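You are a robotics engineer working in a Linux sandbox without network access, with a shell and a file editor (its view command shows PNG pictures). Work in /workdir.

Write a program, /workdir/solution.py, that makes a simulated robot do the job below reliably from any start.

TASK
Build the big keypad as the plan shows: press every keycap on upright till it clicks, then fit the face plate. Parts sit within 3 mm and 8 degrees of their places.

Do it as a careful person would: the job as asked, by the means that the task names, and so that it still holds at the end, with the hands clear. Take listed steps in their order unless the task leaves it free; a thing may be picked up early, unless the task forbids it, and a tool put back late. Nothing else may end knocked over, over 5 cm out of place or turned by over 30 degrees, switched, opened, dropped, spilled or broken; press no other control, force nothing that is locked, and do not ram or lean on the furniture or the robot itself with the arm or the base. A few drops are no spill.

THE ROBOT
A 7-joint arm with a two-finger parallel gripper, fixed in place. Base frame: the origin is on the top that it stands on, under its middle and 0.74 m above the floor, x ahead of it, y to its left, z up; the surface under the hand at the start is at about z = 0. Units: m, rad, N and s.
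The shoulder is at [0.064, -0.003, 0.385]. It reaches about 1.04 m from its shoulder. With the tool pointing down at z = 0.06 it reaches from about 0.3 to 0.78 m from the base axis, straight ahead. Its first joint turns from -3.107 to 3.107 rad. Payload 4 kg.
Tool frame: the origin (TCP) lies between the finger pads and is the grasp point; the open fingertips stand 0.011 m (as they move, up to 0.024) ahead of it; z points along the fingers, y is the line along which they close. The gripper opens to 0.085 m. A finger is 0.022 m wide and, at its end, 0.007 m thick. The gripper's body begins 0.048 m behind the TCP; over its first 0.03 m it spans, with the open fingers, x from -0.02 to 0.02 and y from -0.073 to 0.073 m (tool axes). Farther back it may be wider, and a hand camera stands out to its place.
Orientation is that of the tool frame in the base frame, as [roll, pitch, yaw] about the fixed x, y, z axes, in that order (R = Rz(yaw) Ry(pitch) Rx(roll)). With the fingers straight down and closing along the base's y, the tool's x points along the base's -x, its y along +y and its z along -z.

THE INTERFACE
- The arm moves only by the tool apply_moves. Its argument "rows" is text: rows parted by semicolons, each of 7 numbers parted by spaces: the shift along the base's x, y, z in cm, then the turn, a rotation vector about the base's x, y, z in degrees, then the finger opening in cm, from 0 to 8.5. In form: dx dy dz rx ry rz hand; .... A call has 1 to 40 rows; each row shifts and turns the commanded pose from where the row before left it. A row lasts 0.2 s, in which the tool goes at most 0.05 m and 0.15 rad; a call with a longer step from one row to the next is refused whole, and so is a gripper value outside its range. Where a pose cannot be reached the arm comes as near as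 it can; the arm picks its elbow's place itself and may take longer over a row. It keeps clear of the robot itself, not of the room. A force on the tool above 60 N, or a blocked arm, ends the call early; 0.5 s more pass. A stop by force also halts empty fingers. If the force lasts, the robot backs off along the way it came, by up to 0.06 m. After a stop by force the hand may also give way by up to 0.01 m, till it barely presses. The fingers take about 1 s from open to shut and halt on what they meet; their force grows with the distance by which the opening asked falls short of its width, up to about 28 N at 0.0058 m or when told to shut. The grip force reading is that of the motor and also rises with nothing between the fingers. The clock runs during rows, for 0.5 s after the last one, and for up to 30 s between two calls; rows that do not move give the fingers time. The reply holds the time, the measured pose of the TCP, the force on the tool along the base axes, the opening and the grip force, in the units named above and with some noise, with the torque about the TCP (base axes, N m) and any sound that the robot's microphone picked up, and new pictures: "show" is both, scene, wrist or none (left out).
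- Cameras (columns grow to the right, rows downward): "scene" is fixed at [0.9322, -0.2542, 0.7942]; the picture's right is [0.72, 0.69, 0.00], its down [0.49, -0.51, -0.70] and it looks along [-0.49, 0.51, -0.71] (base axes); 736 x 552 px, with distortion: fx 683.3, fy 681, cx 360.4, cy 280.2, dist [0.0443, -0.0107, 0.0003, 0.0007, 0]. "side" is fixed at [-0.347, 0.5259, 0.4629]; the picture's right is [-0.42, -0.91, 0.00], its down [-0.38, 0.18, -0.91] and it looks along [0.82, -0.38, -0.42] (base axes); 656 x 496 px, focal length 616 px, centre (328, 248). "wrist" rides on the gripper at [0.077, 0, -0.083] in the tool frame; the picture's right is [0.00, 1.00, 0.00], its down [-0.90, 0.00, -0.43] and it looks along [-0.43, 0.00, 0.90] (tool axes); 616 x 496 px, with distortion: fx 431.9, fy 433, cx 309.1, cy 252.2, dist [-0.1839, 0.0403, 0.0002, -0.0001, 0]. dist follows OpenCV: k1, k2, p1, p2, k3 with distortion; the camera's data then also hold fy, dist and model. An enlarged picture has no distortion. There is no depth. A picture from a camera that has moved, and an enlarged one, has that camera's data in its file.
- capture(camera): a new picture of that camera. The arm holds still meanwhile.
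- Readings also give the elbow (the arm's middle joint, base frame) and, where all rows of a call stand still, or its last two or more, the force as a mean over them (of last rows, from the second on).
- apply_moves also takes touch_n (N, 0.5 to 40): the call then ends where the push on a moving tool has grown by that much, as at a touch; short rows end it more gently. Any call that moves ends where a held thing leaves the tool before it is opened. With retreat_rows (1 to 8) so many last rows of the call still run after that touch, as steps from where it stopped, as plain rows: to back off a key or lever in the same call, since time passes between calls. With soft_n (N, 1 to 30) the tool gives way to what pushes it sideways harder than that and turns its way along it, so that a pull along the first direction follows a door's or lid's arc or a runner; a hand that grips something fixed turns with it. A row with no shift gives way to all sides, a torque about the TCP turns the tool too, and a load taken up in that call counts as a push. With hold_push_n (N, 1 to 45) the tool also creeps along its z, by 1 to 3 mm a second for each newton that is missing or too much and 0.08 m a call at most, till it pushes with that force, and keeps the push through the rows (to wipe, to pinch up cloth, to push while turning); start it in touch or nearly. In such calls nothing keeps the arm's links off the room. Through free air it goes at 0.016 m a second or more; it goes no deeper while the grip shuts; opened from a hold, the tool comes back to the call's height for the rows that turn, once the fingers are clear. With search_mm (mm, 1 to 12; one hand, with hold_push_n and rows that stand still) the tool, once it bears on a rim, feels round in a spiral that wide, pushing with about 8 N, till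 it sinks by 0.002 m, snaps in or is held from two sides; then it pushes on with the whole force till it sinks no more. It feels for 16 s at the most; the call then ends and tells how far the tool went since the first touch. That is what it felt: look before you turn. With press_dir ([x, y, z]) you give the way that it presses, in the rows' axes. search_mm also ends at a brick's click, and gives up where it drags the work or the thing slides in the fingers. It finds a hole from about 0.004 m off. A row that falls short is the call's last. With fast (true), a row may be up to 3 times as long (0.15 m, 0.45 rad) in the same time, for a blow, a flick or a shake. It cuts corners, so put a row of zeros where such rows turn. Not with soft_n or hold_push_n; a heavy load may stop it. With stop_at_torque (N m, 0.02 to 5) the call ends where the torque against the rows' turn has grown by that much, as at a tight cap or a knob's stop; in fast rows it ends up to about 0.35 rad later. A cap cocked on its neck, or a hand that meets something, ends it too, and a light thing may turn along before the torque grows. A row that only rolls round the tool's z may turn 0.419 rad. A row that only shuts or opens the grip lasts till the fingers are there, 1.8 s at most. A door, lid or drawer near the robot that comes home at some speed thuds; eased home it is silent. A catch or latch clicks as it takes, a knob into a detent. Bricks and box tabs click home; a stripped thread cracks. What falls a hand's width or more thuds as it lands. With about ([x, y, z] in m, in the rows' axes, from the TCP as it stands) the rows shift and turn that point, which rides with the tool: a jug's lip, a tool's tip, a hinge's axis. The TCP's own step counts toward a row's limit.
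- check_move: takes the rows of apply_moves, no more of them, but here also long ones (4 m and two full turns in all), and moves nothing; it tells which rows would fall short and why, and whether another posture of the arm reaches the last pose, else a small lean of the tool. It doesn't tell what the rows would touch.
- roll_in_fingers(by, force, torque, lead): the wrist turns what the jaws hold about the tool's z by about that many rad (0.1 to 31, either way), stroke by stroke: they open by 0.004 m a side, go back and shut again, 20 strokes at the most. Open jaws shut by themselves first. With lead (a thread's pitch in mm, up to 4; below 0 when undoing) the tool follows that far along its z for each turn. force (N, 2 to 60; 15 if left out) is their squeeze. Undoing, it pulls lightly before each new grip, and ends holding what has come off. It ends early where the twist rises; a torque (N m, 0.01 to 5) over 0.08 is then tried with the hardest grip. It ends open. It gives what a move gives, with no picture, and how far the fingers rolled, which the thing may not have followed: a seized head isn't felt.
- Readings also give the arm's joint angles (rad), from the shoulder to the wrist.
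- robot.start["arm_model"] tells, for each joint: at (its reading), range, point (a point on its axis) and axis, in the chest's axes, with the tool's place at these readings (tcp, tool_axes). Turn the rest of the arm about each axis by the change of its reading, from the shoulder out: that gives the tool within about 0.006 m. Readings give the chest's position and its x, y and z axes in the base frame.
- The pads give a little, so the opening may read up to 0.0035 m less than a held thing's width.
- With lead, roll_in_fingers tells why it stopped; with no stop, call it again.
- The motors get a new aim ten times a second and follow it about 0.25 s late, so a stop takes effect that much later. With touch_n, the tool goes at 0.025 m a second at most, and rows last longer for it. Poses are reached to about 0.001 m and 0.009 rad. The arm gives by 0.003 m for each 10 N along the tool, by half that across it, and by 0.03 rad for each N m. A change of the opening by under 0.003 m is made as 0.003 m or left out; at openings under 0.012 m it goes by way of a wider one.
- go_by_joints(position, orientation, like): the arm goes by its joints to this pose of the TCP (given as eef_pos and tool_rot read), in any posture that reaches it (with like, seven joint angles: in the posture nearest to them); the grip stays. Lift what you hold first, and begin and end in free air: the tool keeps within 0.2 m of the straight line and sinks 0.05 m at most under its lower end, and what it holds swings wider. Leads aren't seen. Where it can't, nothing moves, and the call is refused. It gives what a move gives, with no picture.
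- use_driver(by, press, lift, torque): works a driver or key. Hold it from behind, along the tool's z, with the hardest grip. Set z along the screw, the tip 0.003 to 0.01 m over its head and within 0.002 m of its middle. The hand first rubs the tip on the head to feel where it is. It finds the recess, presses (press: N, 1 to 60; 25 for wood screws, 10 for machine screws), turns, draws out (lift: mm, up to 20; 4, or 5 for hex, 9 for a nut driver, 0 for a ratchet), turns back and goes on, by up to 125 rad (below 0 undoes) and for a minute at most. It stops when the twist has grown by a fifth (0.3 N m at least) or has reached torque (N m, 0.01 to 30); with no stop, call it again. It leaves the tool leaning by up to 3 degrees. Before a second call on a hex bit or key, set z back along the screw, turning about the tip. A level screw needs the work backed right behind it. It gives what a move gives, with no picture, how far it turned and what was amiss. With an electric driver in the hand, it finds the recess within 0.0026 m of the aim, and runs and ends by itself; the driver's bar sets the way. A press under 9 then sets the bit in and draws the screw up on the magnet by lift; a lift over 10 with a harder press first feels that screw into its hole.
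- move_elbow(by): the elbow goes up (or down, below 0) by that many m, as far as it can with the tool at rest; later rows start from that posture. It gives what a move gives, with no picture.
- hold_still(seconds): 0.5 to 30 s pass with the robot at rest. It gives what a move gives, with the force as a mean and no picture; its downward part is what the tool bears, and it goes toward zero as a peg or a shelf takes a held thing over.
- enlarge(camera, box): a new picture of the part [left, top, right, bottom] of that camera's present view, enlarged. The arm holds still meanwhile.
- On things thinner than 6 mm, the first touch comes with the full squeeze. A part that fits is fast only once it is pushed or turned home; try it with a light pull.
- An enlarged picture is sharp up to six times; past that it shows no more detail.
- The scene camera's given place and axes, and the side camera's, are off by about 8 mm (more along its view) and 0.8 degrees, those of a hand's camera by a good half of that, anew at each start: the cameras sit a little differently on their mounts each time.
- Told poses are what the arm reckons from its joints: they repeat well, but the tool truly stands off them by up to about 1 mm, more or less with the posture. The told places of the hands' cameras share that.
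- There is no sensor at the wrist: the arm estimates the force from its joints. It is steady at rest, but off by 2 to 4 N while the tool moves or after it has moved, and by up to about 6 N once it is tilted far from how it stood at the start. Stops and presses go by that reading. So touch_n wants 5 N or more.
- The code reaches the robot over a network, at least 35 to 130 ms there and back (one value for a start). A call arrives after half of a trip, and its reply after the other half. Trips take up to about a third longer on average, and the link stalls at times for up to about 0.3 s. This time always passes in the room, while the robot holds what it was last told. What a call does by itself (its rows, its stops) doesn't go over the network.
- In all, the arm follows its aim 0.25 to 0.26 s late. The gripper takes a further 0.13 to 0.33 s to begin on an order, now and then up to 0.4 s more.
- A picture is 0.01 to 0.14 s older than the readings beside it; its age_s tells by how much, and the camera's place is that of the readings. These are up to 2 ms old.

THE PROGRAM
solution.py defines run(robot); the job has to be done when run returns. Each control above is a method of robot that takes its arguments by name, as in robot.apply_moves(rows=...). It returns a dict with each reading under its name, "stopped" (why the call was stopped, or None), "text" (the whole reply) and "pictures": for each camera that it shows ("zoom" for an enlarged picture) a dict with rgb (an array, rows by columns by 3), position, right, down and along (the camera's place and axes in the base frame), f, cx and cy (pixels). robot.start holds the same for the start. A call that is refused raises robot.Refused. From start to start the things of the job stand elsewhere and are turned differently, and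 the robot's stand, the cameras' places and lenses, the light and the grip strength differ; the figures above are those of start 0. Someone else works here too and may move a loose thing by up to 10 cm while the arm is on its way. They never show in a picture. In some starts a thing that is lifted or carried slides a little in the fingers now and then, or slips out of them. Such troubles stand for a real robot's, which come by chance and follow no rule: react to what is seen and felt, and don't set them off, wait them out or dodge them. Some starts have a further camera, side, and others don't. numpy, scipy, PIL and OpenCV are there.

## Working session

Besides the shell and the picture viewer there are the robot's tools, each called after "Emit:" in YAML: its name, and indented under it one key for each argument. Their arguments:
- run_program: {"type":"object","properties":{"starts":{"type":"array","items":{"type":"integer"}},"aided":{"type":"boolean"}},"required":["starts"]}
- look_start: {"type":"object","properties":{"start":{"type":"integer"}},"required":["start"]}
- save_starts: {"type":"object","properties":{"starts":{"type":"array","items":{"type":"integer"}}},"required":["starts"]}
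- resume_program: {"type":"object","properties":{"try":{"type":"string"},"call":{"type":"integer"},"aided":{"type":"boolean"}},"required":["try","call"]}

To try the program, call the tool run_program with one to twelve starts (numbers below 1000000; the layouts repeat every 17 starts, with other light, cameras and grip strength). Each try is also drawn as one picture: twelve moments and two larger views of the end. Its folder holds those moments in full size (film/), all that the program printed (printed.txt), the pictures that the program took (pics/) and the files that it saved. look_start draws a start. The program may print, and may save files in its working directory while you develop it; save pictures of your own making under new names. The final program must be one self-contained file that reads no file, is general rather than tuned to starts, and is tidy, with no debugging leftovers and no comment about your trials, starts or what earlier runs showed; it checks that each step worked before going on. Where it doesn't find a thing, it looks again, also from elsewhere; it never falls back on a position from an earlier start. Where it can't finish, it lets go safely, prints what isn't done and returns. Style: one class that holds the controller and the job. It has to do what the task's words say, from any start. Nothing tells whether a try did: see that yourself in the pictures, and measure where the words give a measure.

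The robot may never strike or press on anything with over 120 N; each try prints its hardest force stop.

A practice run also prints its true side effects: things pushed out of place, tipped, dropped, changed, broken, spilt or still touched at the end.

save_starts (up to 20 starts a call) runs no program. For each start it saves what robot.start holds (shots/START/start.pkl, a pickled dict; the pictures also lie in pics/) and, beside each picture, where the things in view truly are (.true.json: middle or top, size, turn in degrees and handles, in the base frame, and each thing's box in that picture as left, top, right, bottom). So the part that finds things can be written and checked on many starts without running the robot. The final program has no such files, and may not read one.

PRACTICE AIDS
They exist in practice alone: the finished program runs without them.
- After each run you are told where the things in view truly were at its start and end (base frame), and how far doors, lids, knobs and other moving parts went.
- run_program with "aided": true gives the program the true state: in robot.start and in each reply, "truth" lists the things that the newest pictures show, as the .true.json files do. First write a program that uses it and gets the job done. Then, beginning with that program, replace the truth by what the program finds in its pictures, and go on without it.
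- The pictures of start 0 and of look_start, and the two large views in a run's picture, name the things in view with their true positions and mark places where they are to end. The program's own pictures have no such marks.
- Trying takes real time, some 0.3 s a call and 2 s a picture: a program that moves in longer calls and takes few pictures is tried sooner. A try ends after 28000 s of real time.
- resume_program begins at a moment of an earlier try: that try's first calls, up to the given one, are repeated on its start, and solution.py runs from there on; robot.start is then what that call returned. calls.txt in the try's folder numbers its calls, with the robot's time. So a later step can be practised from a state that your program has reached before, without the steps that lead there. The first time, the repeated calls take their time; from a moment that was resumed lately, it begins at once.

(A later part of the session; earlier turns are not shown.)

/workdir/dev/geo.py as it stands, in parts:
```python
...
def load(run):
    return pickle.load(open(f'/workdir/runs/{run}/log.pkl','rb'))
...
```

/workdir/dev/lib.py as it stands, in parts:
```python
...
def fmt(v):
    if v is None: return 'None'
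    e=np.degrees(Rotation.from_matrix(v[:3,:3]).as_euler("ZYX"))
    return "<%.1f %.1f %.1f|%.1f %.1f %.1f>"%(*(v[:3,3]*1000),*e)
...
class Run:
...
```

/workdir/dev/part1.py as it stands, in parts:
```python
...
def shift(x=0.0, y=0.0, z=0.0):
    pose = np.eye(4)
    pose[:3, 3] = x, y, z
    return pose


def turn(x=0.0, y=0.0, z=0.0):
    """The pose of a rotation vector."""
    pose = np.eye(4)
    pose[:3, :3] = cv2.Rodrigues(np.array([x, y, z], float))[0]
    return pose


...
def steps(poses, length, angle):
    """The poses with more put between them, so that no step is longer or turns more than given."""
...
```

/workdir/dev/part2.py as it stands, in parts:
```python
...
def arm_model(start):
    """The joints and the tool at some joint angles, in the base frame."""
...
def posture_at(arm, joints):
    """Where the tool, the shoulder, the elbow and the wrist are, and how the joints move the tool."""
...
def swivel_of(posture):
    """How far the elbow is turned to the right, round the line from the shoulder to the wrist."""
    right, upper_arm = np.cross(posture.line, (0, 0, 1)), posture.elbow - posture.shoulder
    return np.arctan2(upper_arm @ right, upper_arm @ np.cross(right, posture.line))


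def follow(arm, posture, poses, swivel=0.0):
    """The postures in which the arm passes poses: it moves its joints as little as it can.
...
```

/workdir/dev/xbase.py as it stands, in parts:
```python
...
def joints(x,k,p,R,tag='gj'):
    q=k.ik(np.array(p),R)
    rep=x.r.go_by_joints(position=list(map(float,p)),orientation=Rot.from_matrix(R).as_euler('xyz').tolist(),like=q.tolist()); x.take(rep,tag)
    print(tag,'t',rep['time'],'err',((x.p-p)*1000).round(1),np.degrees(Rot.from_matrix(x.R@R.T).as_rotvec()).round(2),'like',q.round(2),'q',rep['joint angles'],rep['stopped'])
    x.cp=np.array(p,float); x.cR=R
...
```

```bash
cd /workdir/dev; cat > t20.py <<'E'
from lib import *
name=sys.argv[1]; st=int(name.split('start')[1].strip('/'))
R=Run(name); s=pickle.load(open(f'/workdir/shots/{st%17}/start.pkl','rb')); arm=arm_model(s); print(arm.limits.T)
prev=None; worst=[]
for n,nm,kw,rep,_ in R.log:
    if 'joint angles' not in rep: continue
    q=np.array(rep['joint angles'])
    if nm=='apply_moves' and prev is not None and not rep['stopped'] and 'hold_push_n' not in kw:
        p=posture_at(arm,prev); T=p.tool; P=[]
        for row in kw['rows'].split(';'):
            r=np.array(row.split(),float); T=shift(*(T[:3,3]+r[:3]/100))@turn(*np.radians(r[3:6]))@shift(*-T[:3,3])@T; P.append(T)
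        ps=list(follow(arm,p,steps([p.tool]+P,0.06,0.3))); e=ps[-1]; a=posture_at(arm,q)
        d=np.linalg.norm(e.elbow-a.elbow)
        if d>0.015: print(n,'miss %.3f'%d,'swivel from %.2f pred %.2f real %.2f'%(swivel_of(p),swivel_of(e),swivel_of(a)),'\n   from',prev.round(2),'\n   pred',e.joints.round(2),'\n   real',q.round(2),fmt(a.tool))
    prev=q
E
for r in 010_start2 010_start0 010_start1/ 010_start5 010_start13 010_start15; do echo $r; python3 t20.py $r | tail -n +3 | head -40; done; python3 t20.py 010_start2 | head -2
```

```text
010_start2
6 miss 0.016 swivel from 0.67 pred 0.40 real 0.35 
   from [-0.51  0.69 -1.11  1.88  0.72  1.03 -0.7 ] 
   pred [-0.05  0.51 -0.81  2.26  1.47  0.38 -1.41] 
   real [ 0.01  0.48 -0.74  2.26  1.43  0.35 -1.38] <424.0 232.9 220.4|32.9 -25.0 179.6>
10 miss 0.045 swivel from 0.66 pred 0.73 real 0.87 
   from [-0.22  0.68 -1.14  2.25  1.54  0.65 -1.45] 
   pred [-0.09  0.91 -0.97  2.39  2.16  0.8  -1.99] 
   real [-0.16  1.01 -1.09  2.39  2.11  0.91 -1.89] <419.4 231.8 141.3|33.3 -28.8 -179.9>
13 miss 0.023 swivel from 0.87 pred 0.90 real 1.01 
   from [-0.16  1.01 -1.09  2.39  2.11  0.91 -1.89] 
   pred [ 0.11  1.15 -1.01  1.35  0.87  1.34 -0.6 ] 
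   real [ 0.08  1.2  -1.11  1.35  0.96  1.4  -0.66] <486.4 275.3 141.2|32.5 11.6 179.8>
25 miss 0.157 swivel from 1.20 pred 0.75 real 0.24 
   from [-0.2   1.23 -1.35  1.74  1.17  1.18  0.65] 
   pred [ 0.23  0.7  -1.29  2.28  1.09  0.82 -1.13] 
   real [ 0.64  0.37 -0.6   2.29  0.52  0.45 -0.53] <202.4 293.9 208.3|64.3 -7.8 179.9>
86 miss 0.098 swivel from 0.93 pred 0.87 real 0.55 
   from [ 0.29  1.1  -1.1   2.08  1.33  0.96 -0.37] 
   pred [ 0.77  1.03 -1.06  2.28  1.42  0.86 -1.39] 
   real [ 0.94  0.84 -0.75  2.29  1.31  0.55 -1.29] <90.4 310.6 95.5|83.8 -0.2 -179.8>
130 miss 0.064 swivel from 0.71 pred 0.42 real 0.22 
   from [ 0.14  1.04 -0.85  1.63  0.94  0.93  0.23] 
   pred [ 0.57  0.76 -0.6   2.39  1.37  0.41 -0.92] 
   real [ 0.77  0.69 -0.31  2.4   1.19  0.21 -0.74] <210.6 238.2 96.2|83.9 -0.1 179.9>
132 miss 0.018 swivel from 0.22 pred -0.22 real -0.17 
   from [ 0.77  0.69 -0.31  2.4   1.19  0.21 -0.74] 
   pred [ 1.25  0.83  0.33  2.41  1.29 -0.25 -0.84] 
   real [ 1.19  0.82  0.26  2.4   1.24 -0.2  -0.8 ] <212.0 238.7 51.9|83.2 0.1 -179.9>
312 miss 0.030 swivel from 0.74 pred 0.41 real 0.50 
   from [ 0.18  1.06 -0.87  1.72  1.04  1.06  0.06] 
   pred [ 0.1   0.69 -0.64  2.33  2.14  0.44 -2.05] 
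   real [ 0.02  0.74 -0.76  2.32  2.04  0.52 -1.93] <423.5 230.4 150.8|32.4 -25.0 180.0>
379 miss 0.017 swivel from 0.83 pred 0.50 real 0.56 
   from [ 0.42  1.38 -0.83  0.62  1.08  1.19 -1.03] 
   pred [-0.05  0.66 -0.84  2.3   1.83  0.49 -1.74] 
   real [-0.08  0.7  -0.91  2.3   1.79  0.54 -1.7 ] <423.4 230.7 180.6|32.2 -24.9 -179.8>
477 miss 0.016 swivel from 0.83 pred 0.50 real 0.55 
   from [ 0.44  1.39 -0.82  0.58  1.07  1.21 -1.02] 
   pred [-0.04  0.67 -0.84  2.3   1.83  0.49 -1.74] 
   real [-0.08  0.69 -0.9   2.3   1.8   0.53 -1.7 ] <422.7 230.8 180.2|32.3 -24.8 -179.7>
010_start0
6 miss 0.018 swivel from 0.67 pred 0.41 real 0.36 
   from [-0.46  0.69 -1.11  1.88  0.72  1.04 -0.7 ] 
   pred [-0.    0.53 -0.82  2.23  1.45  0.4  -1.39] 
   real [ 0.06  0.5  -0.74  2.23  1.41  0.35 -1.36] <420.2 253.9 221.1|35.1 -25.2 180.0>
9 miss 0.037 swivel from 0.36 pred 0.53 real 0.64 
   from [ 0.06  0.5  -0.74  2.23  1.41  0.35 -1.36] 
   pred [ 0.04  0.82 -0.73  2.42  2.37  0.67 -2.25] 
   real [-0.04  0.89 -0.85  2.42  2.28  0.76 -2.13] <413.9 224.5 131.4|32.5 -28.7 -179.9>
25 miss 0.161 swivel from 1.19 pred 0.76 real 0.24 
   from [-0.22  1.24 -1.34  1.78  1.19  1.16  0.62] 
   pred [ 0.23  0.71 -1.31  2.3   1.11  0.83 -1.16] 
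   real [ 0.62  0.36 -0.61  2.31  0.53  0.44 -0.53] <201.2 289.9 208.6|64.4 -8.2 -180.0>
304 miss 0.055 swivel from 0.97 pred 0.77 real 0.94 
   from [-0.05  1.13 -1.13  1.84  1.22  1.06 -0.03] 
   pred [-0.14  0.9  -1.05  2.32  1.94  0.77 -1.77] 
   real [-0.2   1.02 -1.2   2.33  1.92  0.93 -1.72] <420.7 230.9 150.3|32.4 -25.5 -179.6>
337 miss 0.018 swivel from 1.03 pred 0.73 real 0.78 
   from [ 0.41  1.44 -1.02  0.52  1.16  1.32 -0.87] 
   pred [-0.18  0.8  -1.09  2.31  1.79  0.71 -1.67] 
   real [-0.2   0.84 -1.14  2.31  1.78  0.77 -1.65] <419.8 230.1 180.0|32.6 -25.1 180.0>
369 miss 0.018 swivel from 0.95 pred 0.60 real 0.66 
   from [ 0.42  1.42 -0.94  0.52  1.08  1.29 -0.86] 
   pred [-0.12  0.72 -0.96  2.31  1.81  0.59 -1.71] 
   real [-0.15  0.76 -1.03  2.3   1.79  0.65 -1.67] <421.9 229.9 181.6|32.4 -25.1 -179.8>
401 miss 0.019 swivel from 0.87 pred 0.49 real 0.55 
   from [ 0.41  1.4  -0.86  0.56  1.    1.26 -0.86] 
   pred [-0.03  0.66 -0.83  2.31  1.85  0.48 -1.76] 
   real [-0.08  0.69 -0.91  2.31  1.81  0.54 -1.73] <420.9 230.1 180.9|32.2 -25.1 -179.9>
433 miss 0.026 swivel from 0.83 pred 0.41 real 0.50 
   from [ 0.42  1.4  -0.82  0.52  0.94  1.27 -0.82] 
   pred [ 0.03  0.61 -0.72  2.31  1.87  0.41 -1.8 ] 
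   real [-0.04  0.66 -0.84  2.3   1.82  0.49 -1.75] <421.5 231.3 181.0|32.0 -25.1 -179.8>
466 miss 0.016 swivel from 1.00 pred 0.68 real 0.73 
   from [ 0.41  1.43 -0.99  0.53  1.12  1.31 -0.86] 
   pred [-0.15  0.77 -1.04  2.31  1.8   0.66 -1.68] 
   real [-0.18  0.81 -1.09  2.3   1.78  0.71 -1.66] <420.9 231.4 181.2|32.6 -25.2 -179.8>
479 miss 0.015 swivel from 0.95 pred 0.69 real 0.74 
   from [ 0.4   1.41 -0.94  0.56  1.09  1.28 -0.86] 
   pred [ 0.08  0.95 -0.88  1.95  1.31  0.81 -1.75] 
   real [ 0.05  0.98 -0.92  1.95  1.33  0.86 -1.75] <445.9 246.4 111.9|0.7 -9.8 179.8>
010_start1/
12 miss 0.021 swivel from 0.49 pred 0.70 real 0.78 
   from [-1.64  0.77 -0.72  2.28  1.88  0.48 -1.79] 
   pred [-1.55  1.05 -0.81  1.46  0.72  1.16 -0.55] 
   real [-1.58  1.09 -0.9   1.46  0.8   1.21 -0.6 ] <268.6 -435.1 126.5|-64.2 11.7 -179.9>
25 miss 0.152 swivel from 1.19 pred 0.75 real 0.26 
   from [-1.93  1.24 -1.34  1.84  1.22  1.14  0.57] 
   pred [-1.57  0.66 -1.4   2.42  1.12  0.79 -1.24] 
   real [-1.25  0.32 -0.79  2.42  0.61  0.42 -0.63] <291.6 -155.1 210.0|-33.5 -7.8 -179.8>
38 miss 0.037 swivel from 0.71 pred 0.67 real 0.79 
   from [-1.13  1.09 -0.79  2.33  1.72  0.69 -0.99] 
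   pred [-1.19  0.9  -0.89  2.33  1.39  0.66 -0.73] 
   real [-1.25  0.97 -1.    2.33  1.43  0.78 -0.77] <312.3 -161.1 98.5|4.4 -0.2 179.8>
296 miss 0.019 swivel from 1.09 pred 0.65 real 0.59 
   from [-1.56  1.46 -1.07  0.47  1.13  1.29 -0.36] 
   pred [-1.83  1.02 -0.77  1.69  1.05  0.98 -2.58] 
   real [-1.79  0.99 -0.7   1.69  0.99  0.94 -2.55] <104.1 -481.2 99.8|-179.9 -10.0 -179.8>
359 miss 0.022 swivel from 0.89 pred 0.51 real 0.59 
   from [-1.3   1.36 -0.9   0.7   1.03  1.22 -0.83] 
   pred [-1.77  0.65 -0.88  2.36  1.88  0.52 -1.81] 
   real [-1.81  0.7  -0.96  2.36  1.86  0.58 -1.77] <236.3 -370.7 182.1|-64.3 -25.2 179.8>
392 miss 0.022 swivel from 0.82 pred 0.42 real 0.48 
   from [-1.29  1.34 -0.83  0.71  0.97  1.18 -0.82] 
   pred [-1.68  0.59 -0.75  2.36  1.93  0.42 -1.87] 
   real [-1.74  0.63 -0.84  2.36  1.88  0.48 -1.81] <236.5 -371.6 182.2|-64.7 -25.0 -180.0>
424 miss 0.035 swivel from 0.78 pred 0.36 real 0.47 
   from [-1.27  1.33 -0.78  0.71  0.93  1.18 -0.81] 
   pred [-1.62  0.56 -0.66  2.36  1.98  0.37 -1.93] 
   real [-1.73  0.62 -0.82  2.36  1.89  0.46 -1.83] <237.2 -371.9 183.2|-64.7 -25.2 -179.8>
456 miss 0.018 swivel from 0.77 pred 0.37 real 0.43 
   from [-1.27  1.34 -0.78  0.69  0.92  1.18 -0.81] 
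   pred [-1.64  0.57 -0.68  2.36  1.97  0.38 -1.92] 
   real [-1.7   0.6  -0.76  2.36  1.91  0.43 -1.85] <236.4 -370.9 181.6|-64.1 -25.0 179.8>
489 miss 0.020 swivel from 1.00 pred 0.68 real 0.74 
   from [-1.3   1.39 -1.    0.68  1.14  1.25 -0.84] 
   pred [-1.87  0.76 -1.06  2.36  1.83  0.67 -1.73] 
   real [-1.89  0.8  -1.12  2.36  1.82  0.74 -1.72] <236.5 -371.3 181.7|-64.5 -25.2 179.7>
521 miss 0.022 swivel from 0.95 pred 0.59 real 0.67 
   from [-1.29  1.38 -0.95  0.67  1.09  1.24 -0.82] 
   pred [-1.82  0.7  -0.97  2.36  1.85  0.59 -1.77] 
   real [-1.86  0.74 -1.05  2.36  1.82  0.65 -1.73] <237.1 -370.8 183.3|-64.6 -25.1 -179.8>
010_start5
6 miss 0.018 swivel from 0.66 pred 0.40 real 0.35 
   from [-0.45  0.71 -1.06  1.81  0.71  1.06 -0.66] 
   pred [-0.02  0.54 -0.79  2.2   1.4   0.39 -1.33] 
   real [ 0.05  0.51 -0.7   2.2   1.38  0.34 -1.32] <439.6 245.9 219.8|32.8 -25.3 179.9>
9 miss 0.031 swivel from 0.35 pred 0.49 real 0.58 
   from [ 0.05  0.51 -0.7   2.2   1.38  0.34 -1.32] 
   pred [ 0.06  0.76 -0.72  2.41  2.33  0.61 -2.22] 
   real [-0.01  0.81 -0.83  2.41  2.26  0.68 -2.13] <413.3 231.0 145.1|33.3 -28.9 -179.9>
13 miss 0.025 swivel from 0.87 pred 0.90 real 1.02 
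   from [-0.16  1.   -1.1   2.4   2.1   0.92 -1.9 ] 
   pred [ 0.1   1.14 -1.02  1.37  0.87  1.34 -0.62] 
   real [ 0.08  1.2  -1.13  1.37  0.96  1.4  -0.67] <479.8 275.1 145.0|33.4 11.5 180.0>
25 miss 0.161 swivel from 1.20 pred 0.75 real 0.22 
   from [-0.21  1.22 -1.36  1.76  1.17  1.19  0.64] 
   pred [ 0.23  0.7  -1.3   2.29  1.1   0.82 -1.14] 
   real [ 0.65  0.36 -0.58  2.31  0.51  0.43 -0.53] <201.0 292.3 208.3|63.8 -8.3 -180.0>
287 miss 0.053 swivel from 1.24 pred 0.93 real 1.10 
   from [-0.11  1.31 -1.35  1.84  1.37  1.29  1.47] 
   pred [-0.2   1.01 -1.19  2.32  1.91  0.92 -1.7 ] 
   real [-0.24  1.14 -1.32  2.32  1.9   1.08 -1.65] <423.3 230.5 150.4|32.4 -25.5 -179.7>
322 miss 0.017 swivel from 1.14 pred 0.96 real 1.01 
   from [ 0.37  1.43 -1.15  0.66  1.37  1.29 -1.02] 
   pred [-0.25  0.97 -1.29  2.3   1.78  0.94 -1.6 ] 
   real [-0.27  1.01 -1.34  2.3   1.77  0.98 -1.59] <423.0 229.9 181.6|32.2 -25.3 -179.6>
354 miss 0.019 swivel from 1.09 pred 0.87 real 0.94 
   from [ 0.37  1.43 -1.09  0.67  1.32  1.25 -1.03] 
   pred [-0.23  0.91 -1.22  2.3   1.78  0.85 -1.62] 
   real [-0.25  0.95 -1.28  2.3   1.77  0.92 -1.61] <422.6 230.3 182.1|32.1 -25.1 -179.8>
386 miss 0.016 swivel from 1.02 pred 0.78 real 0.83 
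   from [ 0.38  1.4  -1.02  0.69  1.26  1.23 -1.03] 
   pred [-0.2   0.84 -1.14  2.3   1.78  0.76 -1.64] 
   real [-0.22  0.87 -1.18  2.3   1.78  0.81 -1.64] <422.9 230.5 181.4|32.2 -25.3 180.0>
419 miss 0.017 swivel from 0.95 pred 0.67 real 0.73 
   from [ 0.38  1.39 -0.95  0.7   1.2   1.19 -1.03] 
   pred [-0.15  0.77 -1.04  2.3   1.79  0.66 -1.67] 
   real [-0.18  0.8  -1.09  2.3   1.77  0.71 -1.64] <422.0 231.6 181.4|32.6 -24.9 -180.0>
451 miss 0.016 swivel from 0.88 pred 0.57 real 0.62 
   from [ 0.4   1.38 -0.88  0.67  1.12  1.18 -1.  ] 
   pred [-0.09  0.7  -0.92  2.3   1.81  0.55 -1.71] 
   real [-0.12  0.73 -0.98  2.3   1.79  0.6  -1.68] <422.1 231.4 181.3|32.6 -25.1 -179.8>
010_start13
11 miss 0.045 swivel from 0.70 pred 0.70 real 0.84 
   from [-0.22  0.75 -1.1   2.1   1.47  0.68 -1.32] 
   pred [-0.12  0.91 -0.92  2.26  2.09  0.72 -1.88] 
   real [-0.19  1.   -1.06  2.26  2.04  0.84 -1.77] <468.0 229.5 140.4|29.9 -28.5 179.9>
14 miss 0.020 swivel from 0.84 pred 0.92 real 1.02 
   from [-0.19  1.   -1.06  2.26  2.04  0.84 -1.77] 
   pred [ 0.11  1.21 -1.    1.17  0.87  1.41 -0.52] 
   real [ 0.08  1.25 -1.1   1.18  0.96  1.45 -0.57] <536.9 268.7 139.2|29.3 11.1 -180.0>
313 miss 0.041 swivel from 0.96 pred 0.68 real 0.81 
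   from [-0.15  1.14 -1.1   1.76  1.19  1.07  0.16] 
   pred [-0.12  0.87 -0.93  2.18  1.85  0.65 -1.66] 
   real [-0.19  0.95 -1.06  2.18  1.84  0.77 -1.61] <473.0 231.4 151.5|29.5 -25.4 -179.8>
476 miss 0.017 swivel from 0.92 pred 0.64 real 0.70 
   from [ 0.41  1.42 -0.91  0.6   1.22  1.14 -0.96] 
   pred [-0.15  0.78 -0.96  2.16  1.68  0.61 -1.52] 
   real [-0.18  0.82 -1.02  2.17  1.69  0.67 -1.52] <472.7 231.8 181.6|29.5 -25.3 179.8>
010_start15
6 miss 0.019 swivel from 0.66 pred 0.41 real 0.34 
   from [-0.43  0.69 -1.09  1.85  0.7   1.05 -0.67] 
   pred [ 0.01  0.53 -0.8   2.22  1.42  0.39 -1.35] 
   real [ 0.08  0.5  -0.71  2.22  1.39  0.33 -1.33] <424.3 257.3 221.0|35.4 -25.4 180.0>
10 miss 0.052 swivel from 0.66 pred 0.71 real 0.88 
   from [-0.16  0.69 -1.12  2.22  1.53  0.64 -1.42] 
   pred [-0.07  0.9  -0.95  2.4   2.18  0.79 -2.02] 
   real [-0.14  1.01 -1.1   2.4   2.11  0.93 -1.91] <413.8 234.0 140.7|33.2 -28.7 -179.9>
13 miss 0.024 swivel from 0.88 pred 0.91 real 1.01 
   from [-0.14  1.01 -1.1   2.4   2.11  0.93 -1.91] 
   pred [ 0.11  1.15 -1.02  1.36  0.88  1.33 -0.62] 
   real [ 0.08  1.21 -1.12  1.36  0.96  1.4  -0.66] <481.9 277.8 140.4|33.8 11.5 -179.8>
25 miss 0.150 swivel from 1.19 pred 0.74 real 0.25 
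   from [-0.2   1.22 -1.34  1.76  1.17  1.17  0.62] 
   pred [ 0.22  0.7  -1.29  2.29  1.09  0.81 -1.14] 
   real [ 0.59  0.38 -0.65  2.31  0.56  0.45 -0.57] <202.7 289.7 207.6|64.1 -8.0 180.0>
275 miss 0.099 swivel from 0.68 pred -2.64 real 0.03 
   from [ 0.05  1.64 -0.62  0.39  0.46  1.95  2.87] 
   pred [ 0.23  1.82 -0.57 -0.35  0.5   2.4   3.09] 
   real [ 0.14  1.58  0.06  0.24 -0.16  2.07  3.01] <566.6 98.9 74.0|-179.6 -43.2 179.5>
[[-3.05433 -2.19911 -3.05433  0.03491 -3.05433 -2.04204 -3.05433]
 [ 3.05433  2.19911  3.05433  2.53073  3.05433  2.04204  3.05433]]
```

```bash
cd /workdir/dev; wc -l part1.py part2.py debug.py; cat mk.sh; ls /workdir; ls /workdir/runs 2>/dev/null | tail -20
```

```text
  532 part1.py
  747 part2.py
   57 debug.py
 1336 total
cd /workdir/dev; cat part1.py part2.py > main.py; if [ "$1" = final ]; then cp main.py ../solution.py; else cat main.py debug.py > ../solution.py; fi; python3 -m py_compile ../solution.py
__pycache__
dev
pics
runs
shots
solution.py
start0
view
002_start1
003_start0
004_start0
005_start0
006_start0
007_start0
008_start0
009_start0
009_start1
009_start15
010_start0
010_start1
010_start13
010_start15
010_start2
010_start5
```

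```bash
cd /workdir/dev; cat part1.py
```

```text
"""Build the big keypad: press the twelve keycaps onto their stems, then fit the face plate.

Poses are 4 x 4 matrices and lengths are in metres. The board, the plate and a keycap each have
their origin in the middle of their upper face, with x to the right, y to the back (up the
legend) and z up. The hand's attitude is told by its heading (the side on which its camera
stands) and its lean (the fingers point that far towards the heading). The arm works with its
elbow swung out to the front of the bench, to stay under the shelves.
"""
from functools import lru_cache
from itertools import accumulate, chain, product
from types import SimpleNamespace

import cv2
import numpy as np
from scipy import ndimage
from scipy.optimize import least_squares
from scipy.spatial.transform import Rotation

# The plan, back row first, and the pen strokes of the legends (tenths of a millimetre).
PLAN = (("1", "2", "3", "Cancel"), ("4", "5", "6", "Clear"), ("7", "8", "9", "Confirm"))
UNDERLINE = "-69,-102 69,-99"
LEGENDS = {
    "1": "-30,49 37,100 28,5 27,-55",
    "2": "-2,104 48,103 68,78 55,37 -46,-33 47,-51",
    "3": "-39,95 6,113 35,89 31,49 -4,39 41,15 37,-27 2,-49 -43,-28",
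    "4": "-27,104 -36,67 -33,4 23,5 | 23,55 30,-55",
    "5": "38,88 -21,92 -22,36 25,32 44,0 33,-28 -2,-47 -32,-23",
    "6": "27,80 1,47 -25,-20 -16,-45 23,-48 42,-10 30,12 -10,21",
    "7": "-25,89 34,70 13,2 10,-52 | -7,30 46,27",
    "8": "6,21 -35,74 -18,99 32,98 43,66 -41,-11 -28,-58 23,-52 43,-24 8,29",
    "9": "45,23 -2,25 -10,67 14,94 66,94 34,-67",
    "Cancel": "-77,41 -106,40 -114,13 -102,-12 -79,-8 | -35,-5 -57,-4 -54,24 -34,28 -34,-8 | "
              "-16,-14 -14,22 7,19 9,-14 | 55,28 31,22 31,-6 56,-7 | "
              "77,0 90,12 67,15 69,-17 90,-13 | 105,50 104,-18 120,-14",
    "Clear": "-56,52 -92,52 -109,17 -97,-17 -63,-13 | -48,60 -41,-21 -16,-10 | "
             "-19,-1 15,19 -2,34 -19,16 -6,-22 20,-9 | 61,-29 35,-26 38,8 60,11 63,-32 | "
             "92,-27 91,7 113,11",
    "Confirm": "-85,36 -110,35 -119,11 -110,-11 -86,-6 | -64,28 -73,4 -60,-9 -46,7 -55,29 | "
               "-37,-5 -38,23 -18,19 -17,-5 | 5,-4 4,37 16,40 | -2,21 12,21 | 29,32 28,-4 | "
               "49,-11 43,21 61,24 | 79,-6 80,26 99,24 100,-6 | 101,21 121,24 123,-9",
}

# The parts. Rectangles are (x, y, half width, half depth); heights on the board count from its
# green circuit board.
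SEATS = {name: (0.042 * (column - 1.5), 0.022 - 0.042 * row)
         for row, names in enumerate(PLAN) for column, name in enumerate(names)}
KEY_FACE, KEY_HEIGHT, TRAY_FLOOR = (0, 0, 0.014, 0.014), 0.015, 0.004
BOARD_WOOD, BOARD_HEIGHT = (0, 0, 0.105, 0.092), 0.0285
CIRCUIT, CIRCUIT_THICKNESS = (0, -0.02, 0.083, 0.062), 0.0016
DOWELS = list(product((-0.093, 0.093), (-0.08, 0.08)))
STEM_TOP, SEATED_TOP, POST_TOP, DOWEL_TOP = 0.0135, 0.0215, 0.009, 0.0285
PLATE, PLATE_THICKNESS = (0, 0, 0.104, 0.09), 0.005
WINDOWS = [(x, y, 0.01525, 0.01525) for x, y in SEATS.values()]
DISPLAY, DISPLAY_HEIGHT = (0, 0.0625, 0.045, 0.013), 0.022

# The hand: boxes (least and greatest corner, tool axes) of one finger, from its pad outwards,
# and of what lies behind the fingers.
FINGERTIP, PAD_HALF_WIDTH = 0.0235, 0.011
FINGER_BOXES = (((-0.011, 0, 0.012), (0.011, 0.007, FINGERTIP)), ((-0.012, 0, -0.015), (0.012, 0.013, 0.012)))
BODY_BOXES = (((-0.02, 0, -0.08), (0.02, 0.062, -0.015)), ((-0.04, 0, -0.2), (0.04, 0.045, -0.08)),
              ((0.04, 0, -0.11), (0.1, 0.025, -0.068)))
WIDE_OPEN, KEY_OPENING, SEAT_OPENING, DISPLAY_OPENING = 0.085, 0.038, 0.034, 0.042

# The shelves overhang the bench from this far behind the board's middle, this high above it.
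SHELF_FRONT, SHELF_HEIGHT, ARM_ROOM = 0.05, 0.65, 0.09

CARRY_HEIGHT = DOWEL_TOP + 0.012  # of a carried thing's underside, above the circuit board
TOUCH, FIRM_TOUCH, PUSHES = 6, 11, (28, 37, 45)
FINE = 0.00025  # the grain at which a legend is looked at closely
ALL_AXES, LEVEL_AXES, FLAT_AXES = [0, 1, 2, 3, 4, 5], [0, 1, 2, 5], [0, 1, 5]

# Where to look for the parts, in the board's frame: beside it first, then all around.
LOOKOUTS = ((-0.26, 0), (0.28, 0), (0.42, -0.06), (0.02, -0.1), (0.25, -0.2), (-0.2, -0.12),
            (-0.36, 0.08), (0.4, 0.08), (-0.12, 0.06), (0.12, 0.06), (0.05, -0.28))


# ---------------------------------------------------------------- poses

def shift(x=0.0, y=0.0, z=0.0):
    pose = np.eye(4)
    pose[:3, 3] = x, y, z
    return pose


def turn(x=0.0, y=0.0, z=0.0):
    """The pose of a rotation vector."""
    pose = np.eye(4)
    pose[:3, :3] = cv2.Rodrigues(np.array([x, y, z], float))[0]
    return pose


def nudge(pose, amounts, axes=ALL_AXES):
    """The pose, shifted along and turned about some of its own axes (0-2 shift, 3-5 turn)."""
    twist = np.zeros(6)
    twist[axes] = amounts
    return pose @ shift(*twist[:3]) @ turn(*twist[3:])


def apply(pose, points):
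    return np.asarray(points, float) @ pose[:3, :3].T + pose[:3, 3]


def inverse(pose):
    return np.linalg.inv(pose)


def wrap(angle):
    return (angle + np.pi) % (2 * np.pi) - np.pi


def yaw_of(pose):
    return np.arctan2(pose[1, 0], pose[0, 0])


def tilt_of(pose):
    return np.arccos(np.clip(pose[2, 2], -1, 1))


def levelled(pose, height=None):
    x, y, z = pose[:3, 3]
    return shift(x, y, z if height is None else height) @ turn(z=yaw_of(pose))


def difference(start, end):
    """The shift and the rotation vector, in the base's axes, that lead from start to end."""
    return end[:3, 3] - start[:3, 3], Rotation.from_matrix(end[:3, :3] @ start[:3, :3].T).as_rotvec()


def steps(poses, length, angle):
    """The poses with more put between them, so that no step is longer or turns more than given."""
    path = [poses[0]]
    for start, end in zip(poses, poses[1:]):
        move, rotation = difference(start, end)
        count = 1 + int(max(np.linalg.norm(move) / length, np.linalg.norm(rotation) / angle))
        for part in np.arange(1, count + 1) / count:
            path.append(shift(*(start[:3, 3] + part * move)) @ turn(*(part * rotation))
                        @ shift(*-start[:3, 3]) @ start)
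    return path


def close_to(pose, other, distance, angle):
    step, rotation = difference(pose, other)
    return np.linalg.norm(step) <= distance and np.linalg.norm(rotation) <= angle


def apart(pose, other):
    """The distance between two poses, seen from above."""
    return np.linalg.norm(pose[:2, 3] - other[:2, 3])


# ---------------------------------------------------------------- pictures

def make_view(picture, mount=None):
    """A picture with its camera; mount corrects the camera's told pose."""
    told = shift(*picture["position"])
    axes = np.column_stack([picture["right"], picture["down"], picture["along"]])
    told[:3, :3] = Rotation.from_matrix(axes).as_matrix()
    matrix = np.array([[picture["f"], 0, picture["cx"]],
                       [0, picture.get("fy", picture["f"]), picture["cy"]], [0, 0, 1]])
    rgb = np.asarray(picture["rgb"], np.float32)
    return SimpleNamespace(blurred={0: rgb}, size=np.array(rgb.shape[1::-1]), matrix=matrix,
                           dist=np.array(picture.get("dist", np.zeros(5)), float), told=told,
                           camera=told if mount is None else told @ mount)


def project(view, points):
    """The pixels of points; far outside the picture for those that the lens can't see."""
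    x, y, depth = np.moveaxis(apply(inverse(view.camera), points), -1, 0)
    x, y = x / np.maximum(depth, 1e-6), y / np.maximum(depth, 1e-6)
    k1, k2, p1, p2, k3 = view.dist
    r2 = x * x + y * y
    radial = 1 + r2 * (k1 + r2 * (k2 + r2 * k3))
    u = x * radial + 2 * p1 * x * y + p2 * (r2 + 2 * x * x)
    v = y * radial + p1 * (r2 + 2 * y * y) + 2 * p2 * x * y
    pixels = np.stack([u, v], -1) * np.diag(view.matrix)[:2] + view.matrix[:2, 2]
    return np.where((r2 < 2.0)[..., None], pixels, -1e4)


def in_picture(view, pixels, margin=1):
    return np.all((pixels >= margin) & (pixels <= view.size - 1 - margin), axis=-1)


def sample(view, points, step):
    """The colours at a 2-D array of points that lie step apart, and which of them are seen."""
    distance = np.linalg.norm(points.reshape(-1, 3).mean(0) - view.camera[:3, 3])
    pixels_per_step = view.matrix[0, 0] * step / distance
    blur = np.round(0.8 * pixels_per_step) / 2 if pixels_per_step > 1.3 else 0
    if blur not in view.blurred:
        view.blurred[blur] = cv2.GaussianBlur(view.blurred[0], (0, 0), blur)
    pixels = project(view, points).astype(np.float32)
    colours = cv2.remap(view.blurred[blur], pixels, None, cv2.INTER_LINEAR, borderMode=cv2.BORDER_REPLICATE)
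    return colours, in_picture(view, pixels)


def grid(half, step):
    """A square of points in the plane z = 0, in rows of equal y."""
    line = step * np.arange(-round(half / step), round(half / step) + 1)
    x, y = np.meshgrid(line, line)
    return np.stack([x, y, np.zeros_like(x)], -1)


def inside(points, rectangle):
    return np.all(np.abs(points[..., :2] - rectangle[:2]) <= rectangle[2:], axis=-1)


def meet_plane(eye, directions, height=0.0):
    return eye + directions * ((height - eye[2]) / directions[..., 2])[..., None]


def greenness(rgb):
    return rgb[..., 1] - rgb[..., 0]


def redness(rgb):
    return rgb[..., 0] - rgb[..., 1]


def blueness(rgb):
    return rgb[..., 2] - rgb[..., 0]


def brightness(rgb):
    return rgb[..., :2].max(-1)


def standardised(values):
    values = values - values.mean(-1, keepdims=True)
    return values / (np.linalg.norm(values, axis=-1, keepdims=True) + 1e-6)


# ---------------------------------------------------------------- outlines

def outline(rectangle, spacing, corner, hole=False):
    """Rows of a point on a rectangle's edge and the direction that leads off the material."""
    x, y, half_x, half_y = rectangle
    sign = -1 if hole else 1
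    rows = []
    for side in (-1, 1):
        rows += [(x + along, y + side * half_y, 0, 0, side * sign, 0)
                 for along in np.linspace(corner - half_x, half_x - corner, int(2 * half_x / spacing))]
        rows += [(x + side * half_x, y + along, 0, side * sign, 0, 0)
                 for along in np.linspace(corner - half_y, half_y - corner, int(2 * half_y / spacing))]
    return np.array(rows)


def trace_edges(view, pose, edges, quality, reach):
    """Find, within reach of each edge point, where the quality of the colour falls off most."""
    points, normals = edges[:, :3], edges[:, 3:]
    step = max(reach / 12, 0.00006)
    offsets = step * np.arange(-18, 19)
    across = points[:, None] + normals[:, None] * offsets[:, None]
    along = np.cross(normals, (0, 0, 1))[:, None] * 0.0004
    colours, seen = sample(view, apply(pose, np.vstack([across - along, across, across + along])), step)
    profile = quality(colours).reshape(3, len(points), -1).mean(0)
    fall = -ndimage.gaussian_filter1d(profile, 2.0, order=1, axis=1)
    rows, best = np.arange(len(points)), 6 + fall[:, 6:-6].argmax(1)
    before, peak, after = (fall[rows, best + k] for k in (-1, 0, 1))
    offset = offsets[best] + step * np.clip((before - after) / (2 * (before - 2 * peak + after) - 1e-9), -1, 1)
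    good = seen.reshape(3, len(points), -1).all((0, 2)) & (peak >= np.maximum(before, after))
    good &= peak > max(0.2 * np.percentile(peak, 80), 0.3)
    found = apply(inverse(view.camera) @ pose, points + normals * offset[:, None])
    return SimpleNamespace(edges=edges[good], sights=found[good])


def trace_outlines(view, pose, outlines, reach):
    """One trace of several pairs of edges and the quality of colour that ends at them."""
    traces = [trace_edges(view, pose, edges, quality, reach) for edges, quality in outlines]
    return SimpleNamespace(edges=np.vstack([trace.edges for trace in traces]),
                           sights=np.vstack([trace.sights for trace in traces]))


def edge_errors(trace, camera, pose):
    """How far the traced edges lie from where a thing at this pose has them."""
    relative = inverse(pose) @ camera
    found = meet_plane(relative[:3, 3], trace.sights @ relative[:3, :3].T, trace.edges[:, 2])
    return np.sum((found - trace.edges[:, :3]) * trace.edges[:, 3:], axis=1)


def robust_fit(errors, count):
    """The parameters, from zero on, that make most of the errors small beside 1."""
    return least_squares(errors, np.zeros(count), loss="cauchy", x_scale="jac", max_nfev=25, ftol=1e-5).x


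def fit_outlines(view, pose, outlines, axes, reaches):
    """Refine a pose by its edges; also gives the edge points that bear it out."""
    for reach in reaches:
        trace = trace_outlines(view, pose, outlines, reach)
        if len(trace.edges) < 12:
            break

        def errors(amounts):
            misses = edge_errors(trace, view.camera, nudge(pose, amounts, axes))
            return np.r_[misses / (reach / 6), amounts / 0.02]

        pose = nudge(pose, robust_fit(errors, len(axes)), axes)
    return pose, trace.edges[np.abs(edge_errors(trace, view.camera, pose)) < 0.0005]


def match_pattern(view, centre, half, quality, pattern):
    """The level pose, within half of the centre, at which a pattern of colour fits best."""
    step = 0.003
    points = apply(shift(*centre), grid(half + 0.14, step))
    colours, seen = sample(view, points, step)
    image = np.where(seen, quality(colours) / (colours.mean(-1) + 20), 0).astype(np.float32)
    image = np.where(seen, image - np.median(image[seen]), 0) if seen.any() else image
    patch = grid(0.14, step)
    best_score, best_pose = -np.inf, None
    for yaw in np.radians(np.arange(0, 360, 4)):
        template = pattern(apply(turn(z=-yaw), patch)).astype(np.float32)
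        scores = cv2.matchTemplate(image, template - template.mean(), cv2.TM_CCORR)
        _, score, _, (column, row) = cv2.minMaxLoc(scores)
        if score > best_score:
            middle = points[row + len(patch) // 2, column + len(patch) // 2]
            best_score, best_pose = score, shift(*middle) @ turn(z=yaw)
    return best_pose


# ---------------------------------------------------------------- the board and the plate

def board_pattern(points, seated=()):
    """How green the board is, with some keycaps on it."""
    green = inside(points, CIRCUIT)
    for name in seated:
        green &= ~inside(points - (*SEATS[name], 0), KEY_FACE)
    return np.where(green, 1.0, np.where(inside(points, BOARD_WOOD), -1.0, 0.0))


def facing(edges, eye):
    """How far an eye stands before the sides under some edges."""
    return np.sum((eye - edges[:, :3]) * edges[:, 3:], axis=1)


def board_outlines(view, board):
    """The edges at which the camera sees the circuit board and the wood end."""
    eye = (inverse(board) @ view.camera)[:3, 3]
    circuit, wood = outline(CIRCUIT, 0.004, 0.008), outline(BOARD_WOOD, 0.005, 0.03)
    circuit[facing(circuit, eye) > 0, 2] = wood[:, 2] = -CIRCUIT_THICKNESS
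    return (circuit, greenness), (wood[facing(wood, eye) < 0], redness)


def fit_board(view, board, reaches, axes):
    """Refine the board's pose; None unless enough of its long and short edges bear it out."""
    board, confirmed = fit_outlines(view, board, board_outlines(view, board), axes, reaches)
    counts = np.abs(confirmed[:, 3:5]).sum(0)
    return board if counts.min() >= 8 and counts.sum() >= 30 else None


def see_board(view, centre, half, seated=()):
    """The pose of the board, if the picture shows it within half of the centre."""
    board = match_pattern(view, centre, half, greenness, lambda points: board_pattern(points, seated))
    return fit_board(view, board, (0.008, 0.005, 0.003, 0.0015), LEVEL_AXES)


def plate_pattern(points):
    cut_out = np.any([inside(points, rectangle) for rectangle in WINDOWS + [DISPLAY]], axis=0)
    return inside(points, PLATE) & ~cut_out


def fit_plate(view, plate, least_share):
    """Refine the plate's pose; None unless a share of its edges bears it out."""
    edges = np.vstack([outline(PLATE, 0.005, 0.006)]
                      + [outline(window, 0.006, 0.004, hole=True) for window in WINDOWS])
    plate, confirmed = fit_outlines(view, plate, [(edges, blueness)], ALL_AXES, (0.005, 0.004, 0.0025, 0.0012))
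    return plate if len(confirmed) > least_share * len(edges) else None


def see_plate(view, centre, half):
    """The pose of the face plate, if the picture shows it within half of the centre."""
    return fit_plate(view, match_pattern(view, centre, half, blueness, plate_pattern), 0.45)


# ---------------------------------------------------------------- the keycaps

@lru_cache(maxsize=None)
def legend_image(name, blur):
    """A legend's ink in pixels of a tenth of a millimetre, 160 of them to each side of the middle."""
    image = np.zeros((321, 321), np.uint8)
    for strokes, width in ((LEGENDS[name], 19 if name.isdigit() else 7), (UNDERLINE, 12)):
        for stroke in strokes.split("|"):
            corners = np.array([pair.split(",") for pair in stroke.split()], np.int32)
            cv2.polylines(image, [corners + 160], False, 255, width)
    return cv2.GaussianBlur(image.astype(np.float32), (0, 0), blur * 1e4)


def read_image(image, points, step):
    """The values at points of an image that was taken on a grid."""
    middle = len(image) // 2
    return ndimage.map_coordinates(image, [points[..., 1] / step + middle, points[..., 0] / step + middle],
                                   output=float, order=1, mode="nearest")


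def ink_image(view, plane, half, step=FINE, blur=0.0004):
    """How much darker than their surroundings thin lines on a plane are; shadows leave it alone."""
    colours = sample(view, apply(plane, grid(half, step)), step)[0]
    light = cv2.GaussianBlur(colours[..., :2].mean(-1), (0, 0), 0.6)
    size = 2 * int(np.ceil(0.002 / step)) + 1
    paper = cv2.morphologyEx(light, cv2.MORPH_CLOSE, cv2.getStructuringElement(cv2.MORPH_ELLIPSE, (size, size)))
    return cv2.GaussianBlur((paper - light) / (paper + 10), (0, 0), blur / step)


def card_coloured(colours):
    """Where a picture is tan, orange, yellow or leaf green."""
    red, green, blue = np.moveaxis(colours + 1, -1, 0)
    return (blue < 0.85 * brightness(colours)) & (blue < 0.9 * red) & (green > 0.3 * red)


def face_points(step):
    points = grid(0.0135, step).reshape(-1, 3)
    return points[np.linalg.norm(points, axis=1) <= 0.0132]


@lru_cache(maxsize=None)
def legend_bank(step):
    """Yaws all the way round, and the ink on a face for each legend at each of them."""
    yaws = np.radians(np.arange(0, 360, 10))
    inks = [read_image(legend_image(name, 0.001), apply(turn(z=-yaw), face_points(step)), 1e-4)
            for name, yaw in product(LEGENDS, yaws)]
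    return yaws, standardised(np.array(inks, np.float32))


def align_ink(view, pose, axes, points, wanted, trace=None):
    """Refine a face's pose till the ink at its points is as wanted; also gives the likeness."""
    ink, eye = ink_image(view, pose, 0.02), (inverse(pose) @ view.camera)[:3, 3]
    wanted = standardised(wanted)

    def mismatch(amounts):
        sights = apply(nudge(np.eye(4), amounts, axes), points) - eye
        return standardised(read_image(ink, meet_plane(eye, sights), FINE)) - wanted

    def errors(amounts):
        misses = edge_errors(trace, view.camera, nudge(pose, amounts, axes)) if trace else np.zeros(0)
        return np.r_[mismatch(amounts) * 20, misses / 0.00015, amounts / np.array([0.02] * 3 + [0.3] * 3)[axes]]

    amounts = robust_fit(errors, len(axes))
    return nudge(pose, amounts, axes), 1 - np.sum(mismatch(amounts) ** 2) / 2


def fit_key(view, name, pose, axes, edge_reach=None):
    """Refine a keycap's pose by its legend, and by its edges if asked.

    Also gives a score: by how much the legend matches better than a wrong one might.
    Edges over a side that faces the camera are left out, as the layers of card there mimic them.
    """
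    eye = (inverse(pose) @ view.camera)[:3, 3]
    blur = round(np.hypot(0.0005, 0.7 * np.linalg.norm(eye) / view.matrix[0, 0]), 4)
    points, edges = face_points(0.0007), outline(KEY_FACE, 0.0015, 0.003)
    trace = edge_reach and trace_edges(view, pose, edges[facing(edges, eye) < 0.05 * eye[2]], brightness, edge_reach)
    pose, likeness = align_ink(view, pose, axes, points, read_image(legend_image(name, blur), points, 1e-4), trace)
    return pose, likeness - (0.89 if name.isdigit() else 0.8)


def outline_share(view, pose, tolerance):
    """The share of a keycap's outline along which its bright face is seen to end."""
    edges = outline(KEY_FACE, 0.002, 0.003)
    trace = trace_edges(view, pose, edges, brightness, 0.004)
    return np.sum(np.abs(edge_errors(trace, view.camera, pose)) < tolerance) / len(edges)


def see_keys(view, plane, half):
    """The keycaps whose faces lie about in a plane, within half of its origin, likeliest first."""
    step = 0.00125
    points = grid(half + 0.015, step)
    colours, seen = sample(view, apply(plane, points), step)
    ink = ink_image(view, plane, half + 0.015, step, 0.0006)
    card = cv2.blur(card_coloured(colours).astype(np.float32), (17, 17))
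    whole = ndimage.minimum_filter(seen, 23, mode="constant")
    rows, columns = np.nonzero(whole & (card > 0.75) & (cv2.blur(ink, (15, 15)) > 0.012))
    yaws, bank = legend_bank(step)
    across, up = np.rint(face_points(step)[:, :2] / step).astype(int).T

    def likeness(row, column):
        return standardised(ink[row[..., None] + up, column[..., None] + across]) @ bank.T

    scores = np.zeros_like(ink)
    for first in range(0, len(rows), 4000):
        chunk = rows[first:first + 4000], columns[first:first + 4000]
        scores[chunk] = likeness(*chunk).max(1)
    keys = []
    for row, column in np.argwhere((scores > 0.55) & (scores == ndimage.maximum_filter(scores, 9))):
        table = likeness(row, column).reshape(len(LEGENDS), len(yaws))
        for index in np.argsort(-table.max(1))[:3]:
            name = list(LEGENDS)[index]
            pose = plane @ shift(*points[row, column]) @ turn(z=yaws[table[index].argmax()])
            if outline_share(view, pose, 0.002) > 0.4:
                pose, score = fit_key(view, name, pose, LEVEL_AXES)
                if score > 0 and outline_share(view, pose, 0.001) > 0.45:
                    keys.append(SimpleNamespace(name=name, pose=pose, score=score))
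    return distinct(keys)


def distinct(keys):
    """Of readings that share a name or a place, the likeliest."""
    kept = []
    for key in sorted(keys, key=lambda key: -key.score):
        if all(key.name != other.name and apart(key.pose, other.pose) > 0.018 for other in kept):
            kept.append(key)
    return kept


def measure_key(view, name, expected, axes):
    """The exact pose of a keycap that a close picture shows near the expected one, or None."""
    for pitch in (0, 0.3, -0.3, 0.6, -0.6):
        for axis in [axis for axis in axes if axis in (3, 4)] or [3]:
            keys = [key for key in see_keys(view, nudge(expected, [pitch], [axis]), 0.016) if key.name == name]
            if keys:
                pose = fit_key(view, name, keys[0].pose, axes)[0]
                pose = fit_key(view, name, pose, axes, edge_reach=0.001)[0]
                return fit_key(view, name, pose, axes, edge_reach=0.0005)[0]
    return None



def follow_held_key(view, key, expected, across):
    """The pose of a held keycap, by the ink seen on it before, or None.

    It may have slid between the pads, and swivelled about its axis across them.
    """
    points = grid(0.0125, 0.0005).reshape(-1, 3)
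    points = points[read_image(legend_image(key.name, 0.0008), points, 1e-4) > 25]
    wanted = read_image(key.ink, points, FINE)
    fits = []
    for swivel in (0, 0.2, -0.2, 0.4, -0.4, 0.6, -0.6):
        pose = nudge(expected, [swivel], [3 + across])
        scores = cv2.matchTemplate(ink_image(view, pose, 0.027), key.ink, cv2.TM_CCOEFF_NORMED)
        pose = nudge(pose, FINE * (np.array(cv2.minMaxLoc(scores)[3]) - len(scores) // 2), [0, 1])
        for _ in range(3):
            pose, likeness = align_ink(view, pose, LEVEL_AXES + [3 + across], points, wanted)
        fits.append((likeness, pose))
        if likeness > 0.95:
            break
    likeness, pose = max(fits, key=lambda fit: fit[0])
    return pose if likeness > 0.85 else None
```

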